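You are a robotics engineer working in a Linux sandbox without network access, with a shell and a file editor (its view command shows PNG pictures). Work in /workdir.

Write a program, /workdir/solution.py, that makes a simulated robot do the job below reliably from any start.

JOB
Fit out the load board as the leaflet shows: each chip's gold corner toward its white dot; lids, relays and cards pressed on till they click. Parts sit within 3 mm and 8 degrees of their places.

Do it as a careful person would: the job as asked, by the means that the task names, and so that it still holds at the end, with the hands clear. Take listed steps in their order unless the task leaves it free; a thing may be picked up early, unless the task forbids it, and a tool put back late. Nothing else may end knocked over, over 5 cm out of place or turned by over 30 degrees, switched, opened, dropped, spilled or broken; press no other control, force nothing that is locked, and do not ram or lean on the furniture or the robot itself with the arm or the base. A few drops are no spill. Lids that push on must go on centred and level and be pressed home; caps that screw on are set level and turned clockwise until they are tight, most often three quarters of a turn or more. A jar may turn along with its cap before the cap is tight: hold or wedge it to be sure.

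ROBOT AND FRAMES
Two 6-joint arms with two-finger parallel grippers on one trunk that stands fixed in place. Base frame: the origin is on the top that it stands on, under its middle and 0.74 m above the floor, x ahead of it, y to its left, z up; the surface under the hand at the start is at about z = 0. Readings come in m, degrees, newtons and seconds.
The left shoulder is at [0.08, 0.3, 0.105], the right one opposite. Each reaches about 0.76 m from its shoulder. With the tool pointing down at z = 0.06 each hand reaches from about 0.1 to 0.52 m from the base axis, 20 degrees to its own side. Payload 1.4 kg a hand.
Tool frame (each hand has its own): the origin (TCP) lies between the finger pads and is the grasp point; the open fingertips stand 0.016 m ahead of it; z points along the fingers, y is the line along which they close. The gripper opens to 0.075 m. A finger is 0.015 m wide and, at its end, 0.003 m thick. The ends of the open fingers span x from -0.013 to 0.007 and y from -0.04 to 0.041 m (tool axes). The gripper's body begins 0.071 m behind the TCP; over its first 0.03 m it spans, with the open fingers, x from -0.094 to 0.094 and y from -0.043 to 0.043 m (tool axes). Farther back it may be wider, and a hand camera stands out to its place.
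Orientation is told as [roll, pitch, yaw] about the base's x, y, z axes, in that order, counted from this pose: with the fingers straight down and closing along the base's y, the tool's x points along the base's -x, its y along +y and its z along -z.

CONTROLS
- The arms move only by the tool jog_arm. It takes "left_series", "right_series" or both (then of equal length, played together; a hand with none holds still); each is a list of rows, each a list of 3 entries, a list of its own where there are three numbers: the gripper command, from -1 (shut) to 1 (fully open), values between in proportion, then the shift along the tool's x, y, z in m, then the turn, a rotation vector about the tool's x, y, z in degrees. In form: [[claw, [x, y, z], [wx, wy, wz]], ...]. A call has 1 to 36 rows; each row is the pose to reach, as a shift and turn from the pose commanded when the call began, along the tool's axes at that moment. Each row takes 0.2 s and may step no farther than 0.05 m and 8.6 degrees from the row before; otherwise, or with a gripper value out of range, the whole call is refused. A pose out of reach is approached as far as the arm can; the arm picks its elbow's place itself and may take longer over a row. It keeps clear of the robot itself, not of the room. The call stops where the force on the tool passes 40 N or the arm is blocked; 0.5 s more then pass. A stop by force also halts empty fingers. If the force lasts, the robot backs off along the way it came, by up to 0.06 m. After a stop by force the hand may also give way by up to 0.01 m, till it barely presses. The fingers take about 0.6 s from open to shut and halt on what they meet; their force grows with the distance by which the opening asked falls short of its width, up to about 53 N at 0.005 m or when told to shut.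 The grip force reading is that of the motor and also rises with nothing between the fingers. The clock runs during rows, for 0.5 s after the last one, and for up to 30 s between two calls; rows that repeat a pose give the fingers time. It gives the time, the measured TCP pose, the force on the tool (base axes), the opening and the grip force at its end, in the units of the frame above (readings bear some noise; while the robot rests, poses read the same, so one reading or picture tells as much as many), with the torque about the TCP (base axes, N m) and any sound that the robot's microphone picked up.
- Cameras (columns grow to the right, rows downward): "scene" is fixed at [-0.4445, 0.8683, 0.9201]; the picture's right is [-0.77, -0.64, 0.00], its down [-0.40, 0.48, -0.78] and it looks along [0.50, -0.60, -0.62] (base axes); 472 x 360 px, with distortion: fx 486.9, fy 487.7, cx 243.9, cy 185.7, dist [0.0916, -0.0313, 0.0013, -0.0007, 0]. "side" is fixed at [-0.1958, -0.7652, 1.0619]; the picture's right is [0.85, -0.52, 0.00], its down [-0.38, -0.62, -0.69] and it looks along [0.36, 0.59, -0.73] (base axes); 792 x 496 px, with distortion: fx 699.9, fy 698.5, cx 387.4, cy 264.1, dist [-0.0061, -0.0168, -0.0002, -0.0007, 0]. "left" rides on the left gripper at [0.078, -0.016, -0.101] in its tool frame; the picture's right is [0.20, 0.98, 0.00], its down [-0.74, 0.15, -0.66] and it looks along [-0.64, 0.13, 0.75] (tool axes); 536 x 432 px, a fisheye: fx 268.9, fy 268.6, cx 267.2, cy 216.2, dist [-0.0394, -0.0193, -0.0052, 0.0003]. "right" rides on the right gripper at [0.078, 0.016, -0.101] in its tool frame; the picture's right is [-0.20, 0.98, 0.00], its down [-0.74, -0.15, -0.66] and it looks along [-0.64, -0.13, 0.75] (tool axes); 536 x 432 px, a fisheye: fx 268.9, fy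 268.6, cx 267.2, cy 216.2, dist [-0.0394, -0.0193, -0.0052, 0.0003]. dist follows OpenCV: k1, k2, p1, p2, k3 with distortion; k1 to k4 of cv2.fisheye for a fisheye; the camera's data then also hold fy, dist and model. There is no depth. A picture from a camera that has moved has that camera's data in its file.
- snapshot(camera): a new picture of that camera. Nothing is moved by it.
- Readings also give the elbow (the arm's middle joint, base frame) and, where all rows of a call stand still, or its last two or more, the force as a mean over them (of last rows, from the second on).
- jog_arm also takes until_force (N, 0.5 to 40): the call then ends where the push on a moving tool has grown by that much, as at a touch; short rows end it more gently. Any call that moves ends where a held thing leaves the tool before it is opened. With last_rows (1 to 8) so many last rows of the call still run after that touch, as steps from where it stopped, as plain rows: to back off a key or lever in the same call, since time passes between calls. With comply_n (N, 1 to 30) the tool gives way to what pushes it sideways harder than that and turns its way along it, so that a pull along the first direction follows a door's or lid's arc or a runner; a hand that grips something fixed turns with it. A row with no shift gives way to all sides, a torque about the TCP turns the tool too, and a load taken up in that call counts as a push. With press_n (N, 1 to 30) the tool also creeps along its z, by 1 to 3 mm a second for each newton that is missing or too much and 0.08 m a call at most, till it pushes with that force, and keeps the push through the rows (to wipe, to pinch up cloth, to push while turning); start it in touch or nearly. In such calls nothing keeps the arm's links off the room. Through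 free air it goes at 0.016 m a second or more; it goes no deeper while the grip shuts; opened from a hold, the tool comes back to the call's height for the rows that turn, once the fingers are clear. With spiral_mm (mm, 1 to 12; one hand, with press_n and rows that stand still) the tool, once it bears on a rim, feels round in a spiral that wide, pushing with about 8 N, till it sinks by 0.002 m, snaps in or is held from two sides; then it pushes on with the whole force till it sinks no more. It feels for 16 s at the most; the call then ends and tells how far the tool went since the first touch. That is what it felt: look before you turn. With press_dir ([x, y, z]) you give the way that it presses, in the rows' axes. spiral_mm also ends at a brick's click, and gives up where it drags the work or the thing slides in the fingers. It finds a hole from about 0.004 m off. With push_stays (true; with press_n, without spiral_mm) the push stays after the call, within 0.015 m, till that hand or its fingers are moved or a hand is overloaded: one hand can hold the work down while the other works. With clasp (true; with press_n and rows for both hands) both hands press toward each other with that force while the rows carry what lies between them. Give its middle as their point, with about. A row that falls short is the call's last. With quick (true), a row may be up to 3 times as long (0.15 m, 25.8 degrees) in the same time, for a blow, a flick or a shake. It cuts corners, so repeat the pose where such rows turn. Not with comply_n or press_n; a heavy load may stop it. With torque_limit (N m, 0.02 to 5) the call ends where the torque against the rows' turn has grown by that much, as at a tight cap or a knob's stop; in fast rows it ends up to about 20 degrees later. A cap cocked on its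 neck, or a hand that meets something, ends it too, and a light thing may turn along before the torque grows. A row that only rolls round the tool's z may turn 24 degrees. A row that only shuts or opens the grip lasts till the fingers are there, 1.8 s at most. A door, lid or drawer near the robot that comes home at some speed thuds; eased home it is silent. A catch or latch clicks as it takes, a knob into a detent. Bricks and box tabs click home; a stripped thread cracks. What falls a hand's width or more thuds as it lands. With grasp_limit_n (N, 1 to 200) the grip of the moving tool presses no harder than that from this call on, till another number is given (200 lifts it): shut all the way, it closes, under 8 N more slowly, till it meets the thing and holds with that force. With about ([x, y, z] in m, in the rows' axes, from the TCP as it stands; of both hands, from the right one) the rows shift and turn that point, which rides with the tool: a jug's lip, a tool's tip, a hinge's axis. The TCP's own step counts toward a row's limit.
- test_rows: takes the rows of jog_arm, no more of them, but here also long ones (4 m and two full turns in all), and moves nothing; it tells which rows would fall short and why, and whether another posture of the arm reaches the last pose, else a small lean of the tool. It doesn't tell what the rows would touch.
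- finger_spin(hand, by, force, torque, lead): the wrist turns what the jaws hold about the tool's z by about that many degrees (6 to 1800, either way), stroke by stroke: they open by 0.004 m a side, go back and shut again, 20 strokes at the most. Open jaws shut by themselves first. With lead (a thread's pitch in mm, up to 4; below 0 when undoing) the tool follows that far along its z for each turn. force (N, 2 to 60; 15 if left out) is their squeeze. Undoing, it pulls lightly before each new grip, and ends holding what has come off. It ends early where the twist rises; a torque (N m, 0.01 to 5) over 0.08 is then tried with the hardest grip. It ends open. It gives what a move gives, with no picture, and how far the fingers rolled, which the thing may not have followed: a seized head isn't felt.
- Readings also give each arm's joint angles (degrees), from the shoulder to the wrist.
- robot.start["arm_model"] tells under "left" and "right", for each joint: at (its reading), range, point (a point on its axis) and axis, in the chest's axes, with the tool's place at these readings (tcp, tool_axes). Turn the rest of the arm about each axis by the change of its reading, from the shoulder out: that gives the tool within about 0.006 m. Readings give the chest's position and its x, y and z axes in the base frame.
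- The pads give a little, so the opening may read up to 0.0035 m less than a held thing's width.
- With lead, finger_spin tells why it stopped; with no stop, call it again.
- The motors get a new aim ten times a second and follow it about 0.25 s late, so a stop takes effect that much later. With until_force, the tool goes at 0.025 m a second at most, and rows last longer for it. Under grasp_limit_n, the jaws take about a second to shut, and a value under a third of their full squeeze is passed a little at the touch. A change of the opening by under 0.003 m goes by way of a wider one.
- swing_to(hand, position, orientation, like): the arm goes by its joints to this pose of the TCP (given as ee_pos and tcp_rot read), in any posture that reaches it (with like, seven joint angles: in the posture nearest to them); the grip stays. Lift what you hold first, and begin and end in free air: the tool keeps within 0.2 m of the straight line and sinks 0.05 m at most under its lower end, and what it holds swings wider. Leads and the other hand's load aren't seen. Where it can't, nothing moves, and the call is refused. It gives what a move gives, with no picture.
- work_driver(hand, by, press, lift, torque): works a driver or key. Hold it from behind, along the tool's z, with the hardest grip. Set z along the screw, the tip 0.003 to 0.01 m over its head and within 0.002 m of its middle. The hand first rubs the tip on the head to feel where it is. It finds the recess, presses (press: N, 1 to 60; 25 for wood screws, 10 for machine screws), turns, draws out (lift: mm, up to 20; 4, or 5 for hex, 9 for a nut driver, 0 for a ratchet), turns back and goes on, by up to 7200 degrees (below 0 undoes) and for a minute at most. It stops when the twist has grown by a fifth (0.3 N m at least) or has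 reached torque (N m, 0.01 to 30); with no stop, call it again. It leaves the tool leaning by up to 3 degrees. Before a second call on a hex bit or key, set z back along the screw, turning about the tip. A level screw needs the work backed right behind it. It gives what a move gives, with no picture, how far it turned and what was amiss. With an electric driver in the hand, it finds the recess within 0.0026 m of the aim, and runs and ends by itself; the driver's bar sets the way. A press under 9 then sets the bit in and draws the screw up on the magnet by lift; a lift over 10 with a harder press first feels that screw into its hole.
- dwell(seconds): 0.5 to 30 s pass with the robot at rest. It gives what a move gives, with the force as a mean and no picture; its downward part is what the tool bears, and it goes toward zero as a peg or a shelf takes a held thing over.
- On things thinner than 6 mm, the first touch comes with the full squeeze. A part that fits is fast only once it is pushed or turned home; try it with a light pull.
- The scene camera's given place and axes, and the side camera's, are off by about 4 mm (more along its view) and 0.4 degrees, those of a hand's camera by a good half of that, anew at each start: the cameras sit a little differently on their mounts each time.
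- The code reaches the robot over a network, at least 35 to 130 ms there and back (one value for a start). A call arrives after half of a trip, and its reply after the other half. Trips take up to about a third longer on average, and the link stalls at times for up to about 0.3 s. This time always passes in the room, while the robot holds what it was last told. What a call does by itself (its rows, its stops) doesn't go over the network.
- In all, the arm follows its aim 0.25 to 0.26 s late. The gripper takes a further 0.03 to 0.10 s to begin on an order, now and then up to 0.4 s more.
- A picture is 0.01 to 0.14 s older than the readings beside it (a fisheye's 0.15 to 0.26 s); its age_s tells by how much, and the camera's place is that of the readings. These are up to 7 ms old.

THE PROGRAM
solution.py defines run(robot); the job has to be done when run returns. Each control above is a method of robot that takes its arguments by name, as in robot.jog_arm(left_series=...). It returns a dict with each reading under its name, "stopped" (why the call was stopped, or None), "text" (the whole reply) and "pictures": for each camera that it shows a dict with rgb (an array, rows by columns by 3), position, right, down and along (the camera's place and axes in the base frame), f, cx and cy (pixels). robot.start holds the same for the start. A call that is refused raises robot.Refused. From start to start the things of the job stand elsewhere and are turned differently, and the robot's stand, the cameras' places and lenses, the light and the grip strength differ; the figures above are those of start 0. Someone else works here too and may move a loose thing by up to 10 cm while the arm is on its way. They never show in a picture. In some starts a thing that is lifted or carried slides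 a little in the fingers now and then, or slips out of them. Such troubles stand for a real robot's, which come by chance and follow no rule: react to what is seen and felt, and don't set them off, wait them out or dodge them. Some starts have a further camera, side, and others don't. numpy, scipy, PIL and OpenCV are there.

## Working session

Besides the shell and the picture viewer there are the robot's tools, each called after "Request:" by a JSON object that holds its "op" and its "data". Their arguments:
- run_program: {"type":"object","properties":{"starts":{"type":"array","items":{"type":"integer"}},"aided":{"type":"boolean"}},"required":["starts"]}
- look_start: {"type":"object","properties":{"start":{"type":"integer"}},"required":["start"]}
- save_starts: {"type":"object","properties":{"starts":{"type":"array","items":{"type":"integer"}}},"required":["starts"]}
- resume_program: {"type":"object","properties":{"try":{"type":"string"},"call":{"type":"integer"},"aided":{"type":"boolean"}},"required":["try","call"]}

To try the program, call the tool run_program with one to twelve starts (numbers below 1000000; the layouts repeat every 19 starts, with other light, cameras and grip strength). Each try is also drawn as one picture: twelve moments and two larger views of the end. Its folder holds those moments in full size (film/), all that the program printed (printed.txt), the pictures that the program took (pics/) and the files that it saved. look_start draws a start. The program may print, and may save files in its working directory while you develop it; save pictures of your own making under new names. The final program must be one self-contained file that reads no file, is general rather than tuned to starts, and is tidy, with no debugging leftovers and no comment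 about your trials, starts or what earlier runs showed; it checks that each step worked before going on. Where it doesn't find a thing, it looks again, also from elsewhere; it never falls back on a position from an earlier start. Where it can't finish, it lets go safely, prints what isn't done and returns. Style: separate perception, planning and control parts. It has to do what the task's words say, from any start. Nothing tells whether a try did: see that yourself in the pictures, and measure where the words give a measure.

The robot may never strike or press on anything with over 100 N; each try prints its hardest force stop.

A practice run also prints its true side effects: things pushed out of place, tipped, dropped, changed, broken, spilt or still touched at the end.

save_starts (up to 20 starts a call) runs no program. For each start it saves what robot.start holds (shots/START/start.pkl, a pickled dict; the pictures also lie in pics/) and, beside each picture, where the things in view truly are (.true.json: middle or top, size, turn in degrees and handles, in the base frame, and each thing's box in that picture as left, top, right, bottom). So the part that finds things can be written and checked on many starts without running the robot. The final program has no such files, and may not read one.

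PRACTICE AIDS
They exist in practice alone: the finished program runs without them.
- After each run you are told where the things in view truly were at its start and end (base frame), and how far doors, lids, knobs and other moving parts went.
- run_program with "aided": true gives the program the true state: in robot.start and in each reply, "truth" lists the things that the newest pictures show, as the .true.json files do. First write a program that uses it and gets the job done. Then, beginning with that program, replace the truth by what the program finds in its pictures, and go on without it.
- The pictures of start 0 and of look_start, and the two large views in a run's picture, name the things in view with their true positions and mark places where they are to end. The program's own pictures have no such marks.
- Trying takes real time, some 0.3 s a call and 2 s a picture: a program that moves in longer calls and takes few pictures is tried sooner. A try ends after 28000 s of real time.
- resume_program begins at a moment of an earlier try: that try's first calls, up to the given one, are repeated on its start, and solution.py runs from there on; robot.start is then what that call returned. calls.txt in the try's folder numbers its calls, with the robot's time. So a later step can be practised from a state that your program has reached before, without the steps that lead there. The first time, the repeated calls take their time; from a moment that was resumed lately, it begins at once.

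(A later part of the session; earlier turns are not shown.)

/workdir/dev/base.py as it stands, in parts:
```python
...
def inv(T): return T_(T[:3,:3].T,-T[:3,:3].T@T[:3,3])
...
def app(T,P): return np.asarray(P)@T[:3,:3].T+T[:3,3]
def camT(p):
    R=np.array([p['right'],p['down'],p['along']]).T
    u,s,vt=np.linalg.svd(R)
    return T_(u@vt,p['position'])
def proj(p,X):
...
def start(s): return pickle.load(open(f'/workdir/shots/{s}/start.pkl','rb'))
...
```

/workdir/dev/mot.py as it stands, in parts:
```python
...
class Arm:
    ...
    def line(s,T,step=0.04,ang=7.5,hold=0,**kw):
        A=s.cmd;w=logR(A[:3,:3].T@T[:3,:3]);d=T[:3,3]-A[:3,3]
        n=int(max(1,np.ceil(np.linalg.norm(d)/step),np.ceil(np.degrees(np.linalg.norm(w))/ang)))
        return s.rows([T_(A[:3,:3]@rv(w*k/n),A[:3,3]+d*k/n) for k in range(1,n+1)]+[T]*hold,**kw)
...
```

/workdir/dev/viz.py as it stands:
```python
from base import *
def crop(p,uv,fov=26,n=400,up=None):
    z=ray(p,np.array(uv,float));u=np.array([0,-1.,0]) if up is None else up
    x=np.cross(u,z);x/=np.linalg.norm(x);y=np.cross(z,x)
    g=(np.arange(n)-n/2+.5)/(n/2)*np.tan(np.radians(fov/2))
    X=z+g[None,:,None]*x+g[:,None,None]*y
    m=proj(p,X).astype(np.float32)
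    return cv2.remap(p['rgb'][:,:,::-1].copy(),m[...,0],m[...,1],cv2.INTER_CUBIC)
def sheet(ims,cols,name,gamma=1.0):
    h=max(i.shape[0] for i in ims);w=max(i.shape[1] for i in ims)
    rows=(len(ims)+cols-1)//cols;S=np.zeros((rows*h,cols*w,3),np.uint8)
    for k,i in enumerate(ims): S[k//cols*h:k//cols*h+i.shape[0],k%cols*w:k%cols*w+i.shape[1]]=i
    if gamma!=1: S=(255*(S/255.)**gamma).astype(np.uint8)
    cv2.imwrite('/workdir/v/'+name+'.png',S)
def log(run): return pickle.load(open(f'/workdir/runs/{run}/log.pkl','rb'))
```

View /workdir/v/a0.png

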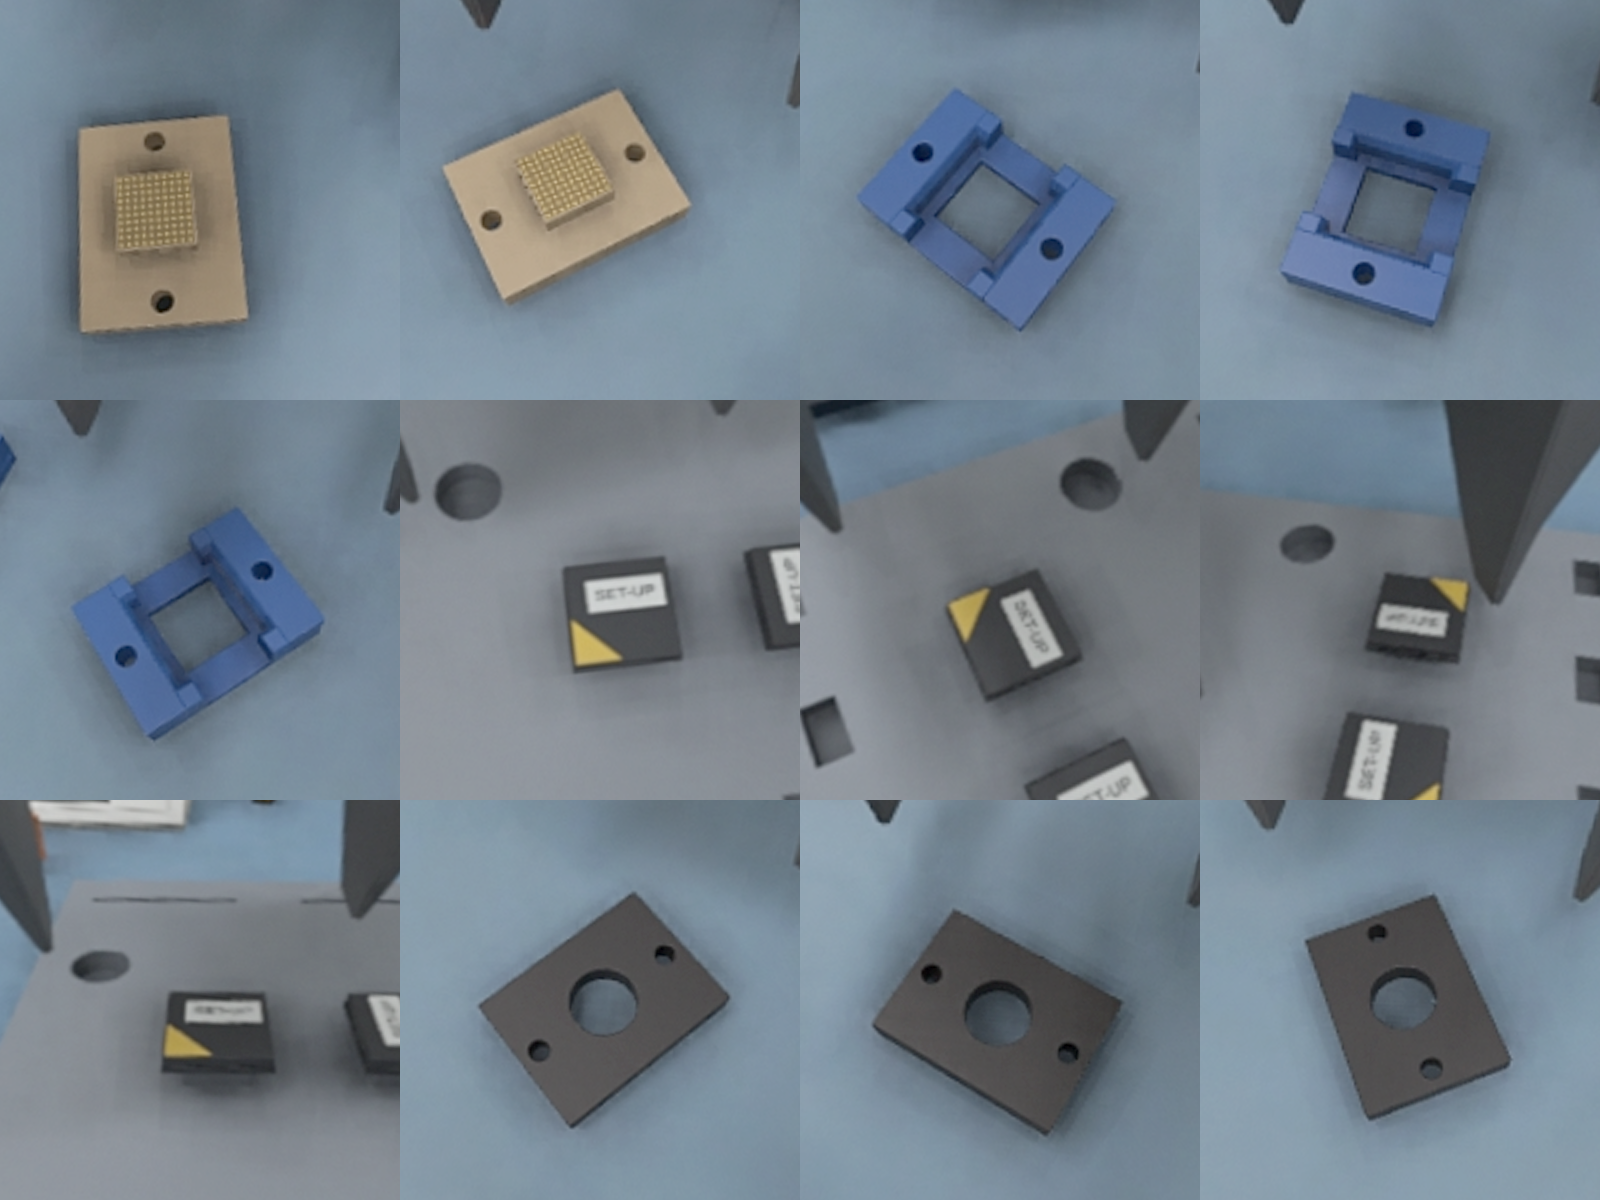

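View /workdir/v/a1.png

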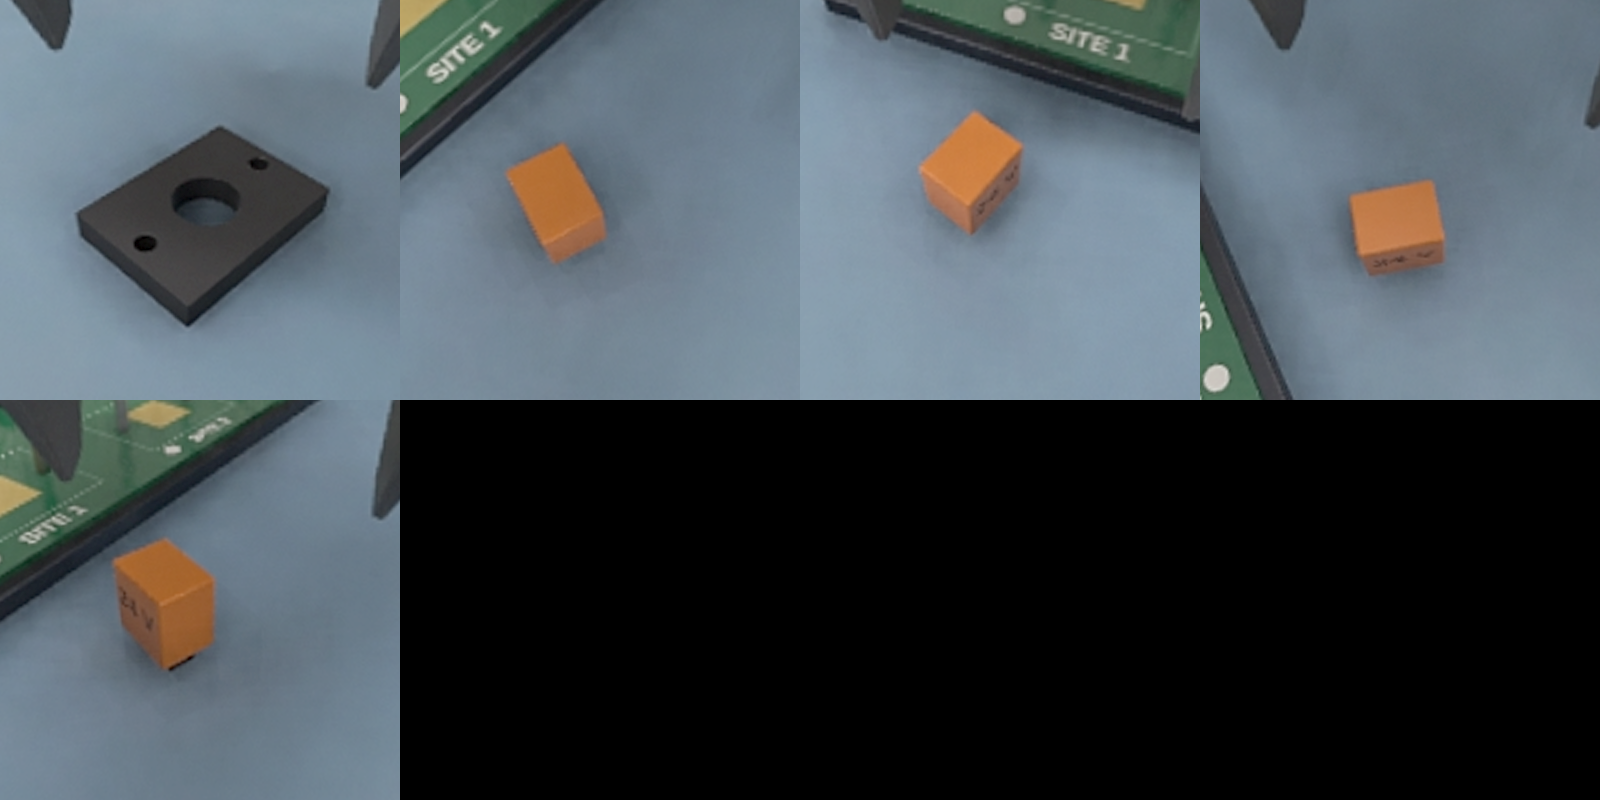

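```bash
cd /workdir/dev; python3 -c "
from viz import *
L=log('004_start0');L2=log('004_start11')
ims=[]
for i in [20,21,22,27,28,29,30,14]:
    e=L[i];p=e['pic'];C=camT(p)
    c=min([t for t in e['truth'] if t['name']==e['tag']],key=lambda t:np.linalg.norm(np.array(t['centre'])-e['cmd'][:3,3]))
    ims.append(crop(p,proj(p,app(inv(C),c['centre'])),fov=36,up=-C[:3,:3].T@[0,0,1]*1.0+[0,-.3,0]))
sheet(ims,4,'a',0.7)
sheet([e['pic']['rgb'][::-1,::-1,::-1] for e in L[30:36]],3,'b',0.6)
sheet([e['pic']['rgb'][::-1,::-1,::-1] for e in L[:12]],3,'c',0.8)
"
```

```text
(no output)
```

View /workdir/v/a.png

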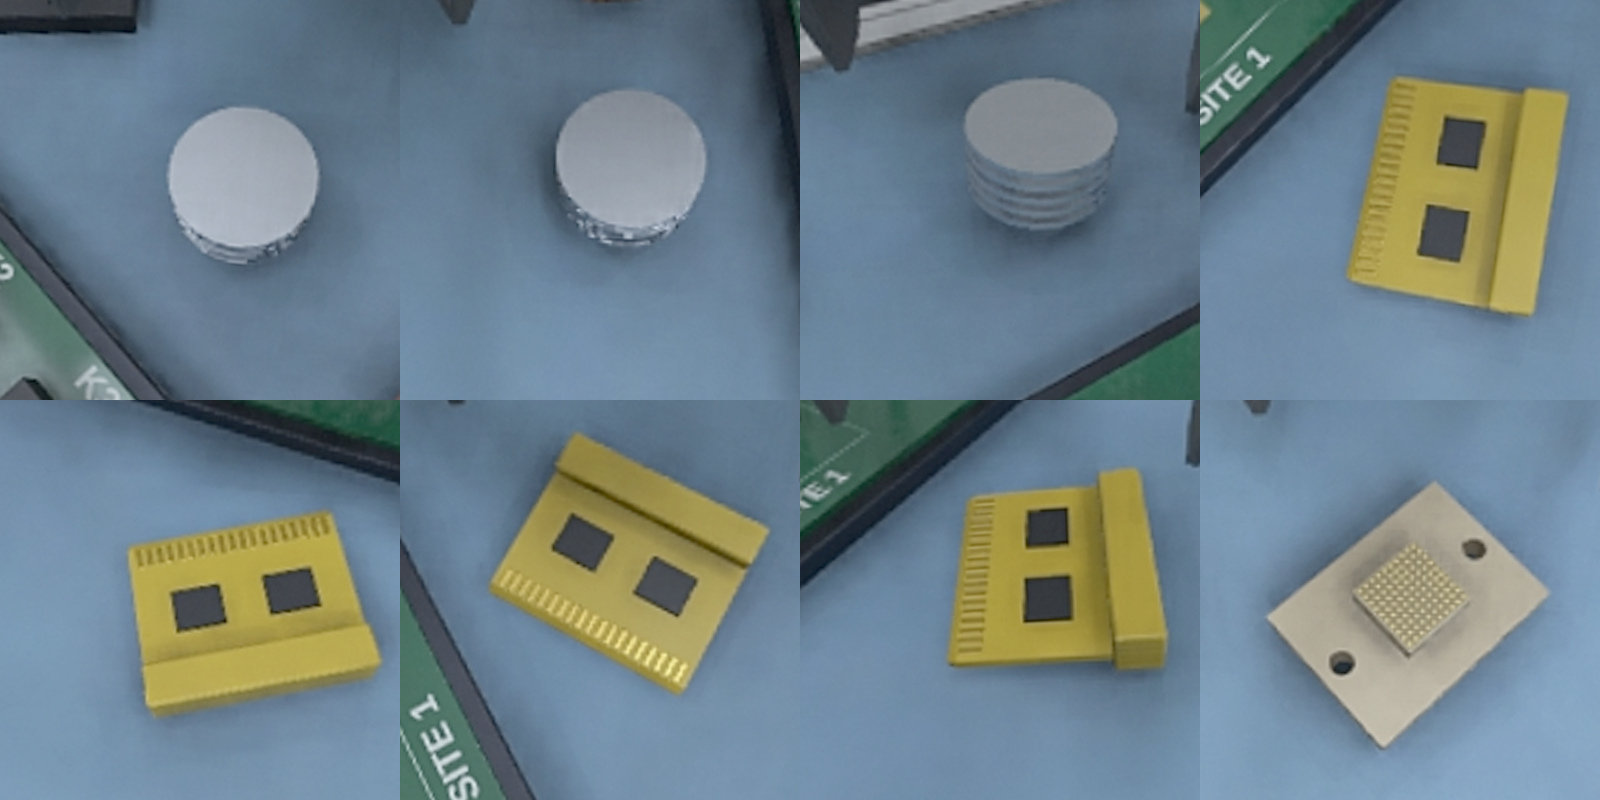

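View /workdir/v/b.png

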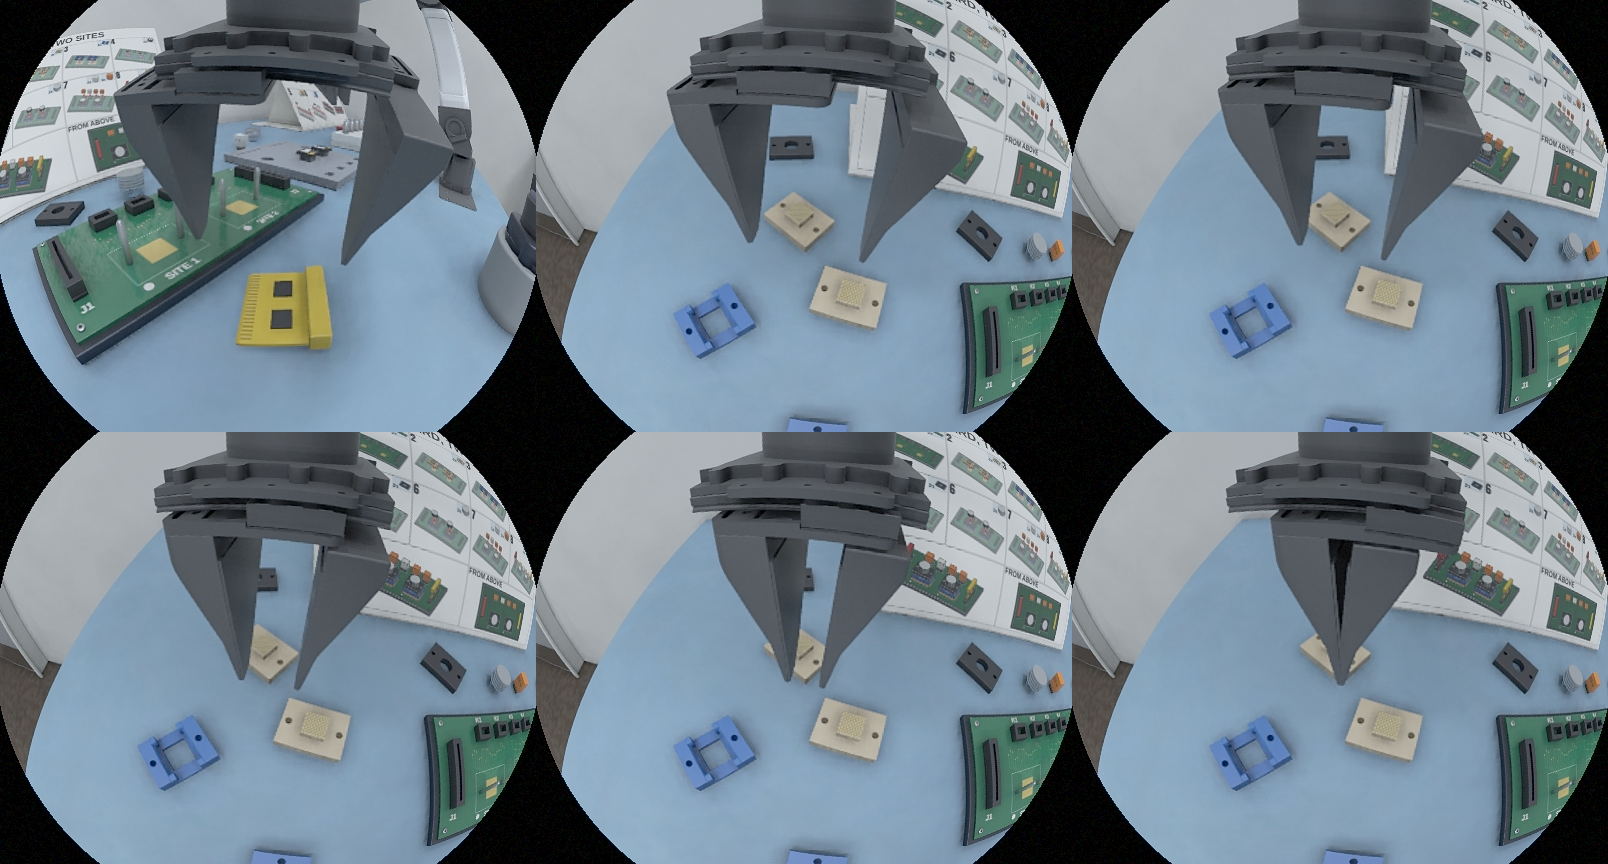

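View /workdir/v/c.png

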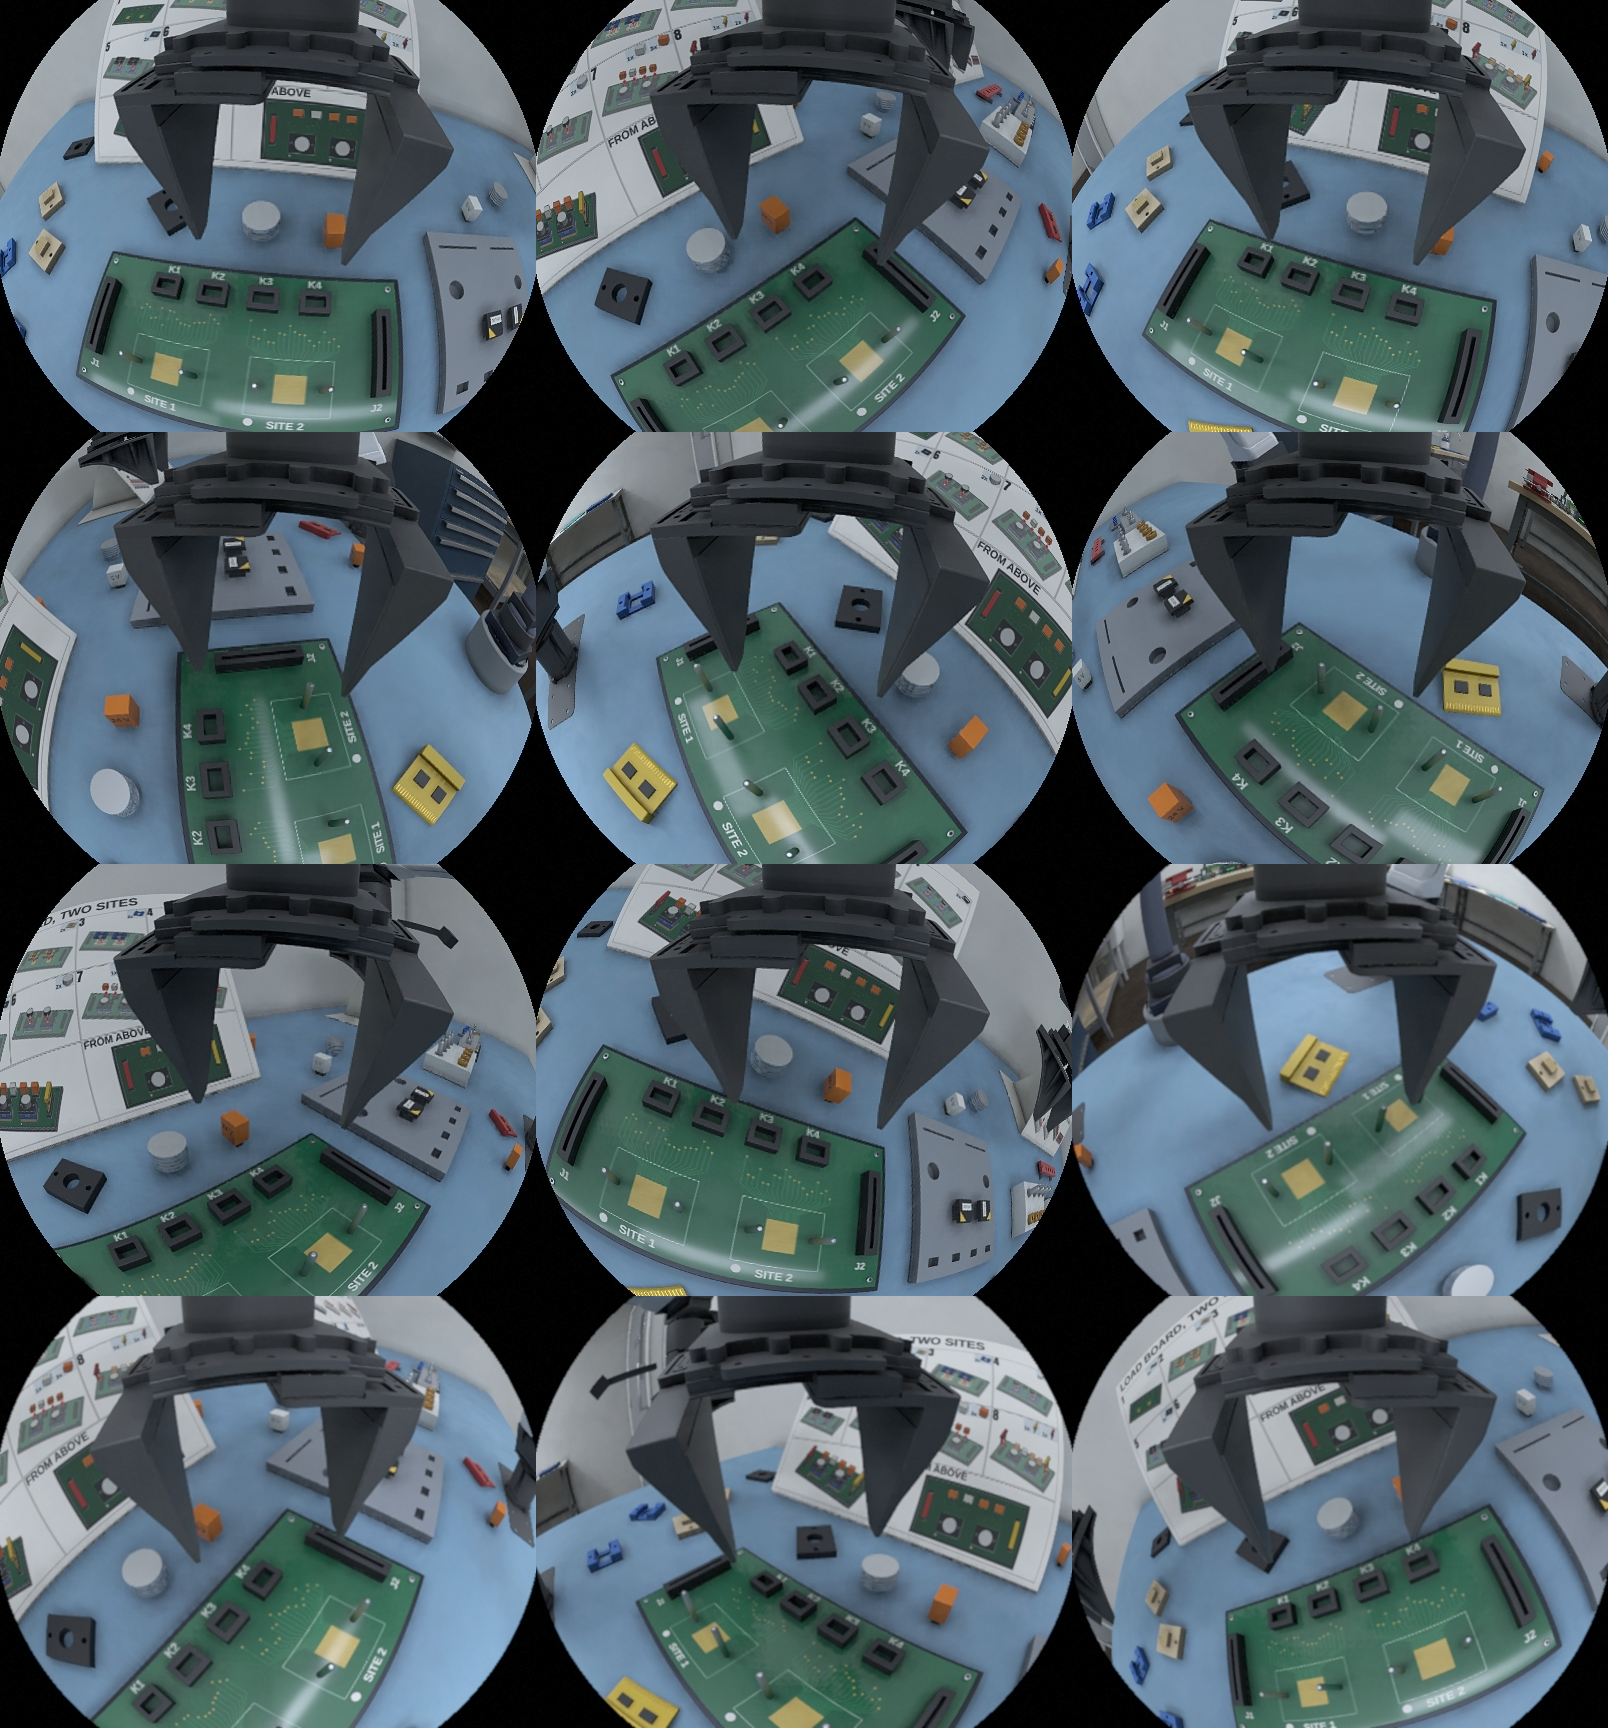

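```bash
cd /workdir/dev; cat >> viz.py <<'EOF'
def ortho(p,C,x0,x1,y0,y1,z,res=0.0002):
    # image: up=+x, left=+y
    xs=np.arange(x1,x0,-res);ys=np.arange(y1,y0,-res)
    X=np.stack(np.broadcast_arrays(xs[:,None],ys[None,:],z),-1)
    m=proj(p,app(inv(C),X)).astype(np.float32)
    return cv2.remap(p['rgb'][:,:,::-1].copy(),m[...,0],m[...,1],cv2.INTER_CUBIC)
def grid(im,x1,y1,res,step=0.02):
    im=im.copy()
    for k in range(-50,50):
        v=int(round((x1-k*step)/res));u=int(round((y1-k*step)/res))
        if 0<=v<im.shape[0]: cv2.line(im,(0,v),(12,v),(0,0,255));cv2.putText(im,'%d'%round(k*step*1000),(14,v+4),0,.4,(0,255,255))
        if 0<=u<im.shape[1]: cv2.line(im,(u,0),(u,12),(0,0,255));cv2.putText(im,'%d'%round(k*step*1000),(u-10,24),0,.4,(0,255,255))
    return im
EOF
python3 -c "
from viz import *
p=start(7)['pictures']['side']
im=grid(ortho(p,camT(p),0.2,0.65,-0.28,0.3,0.012,0.0004),0.65,0.3,0.0004);cv2.imwrite('../v/a.png',im)
L=log('004_start0');p=L[7]['pic']
cv2.imwrite('../v/b.png',cv2.resize(p['rgb'][::-1,::-1,::-1][160:,:400],None,fx=4,fy=4,interpolation=cv2.INTER_CUBIC))
"
```

```text
(no output)
```

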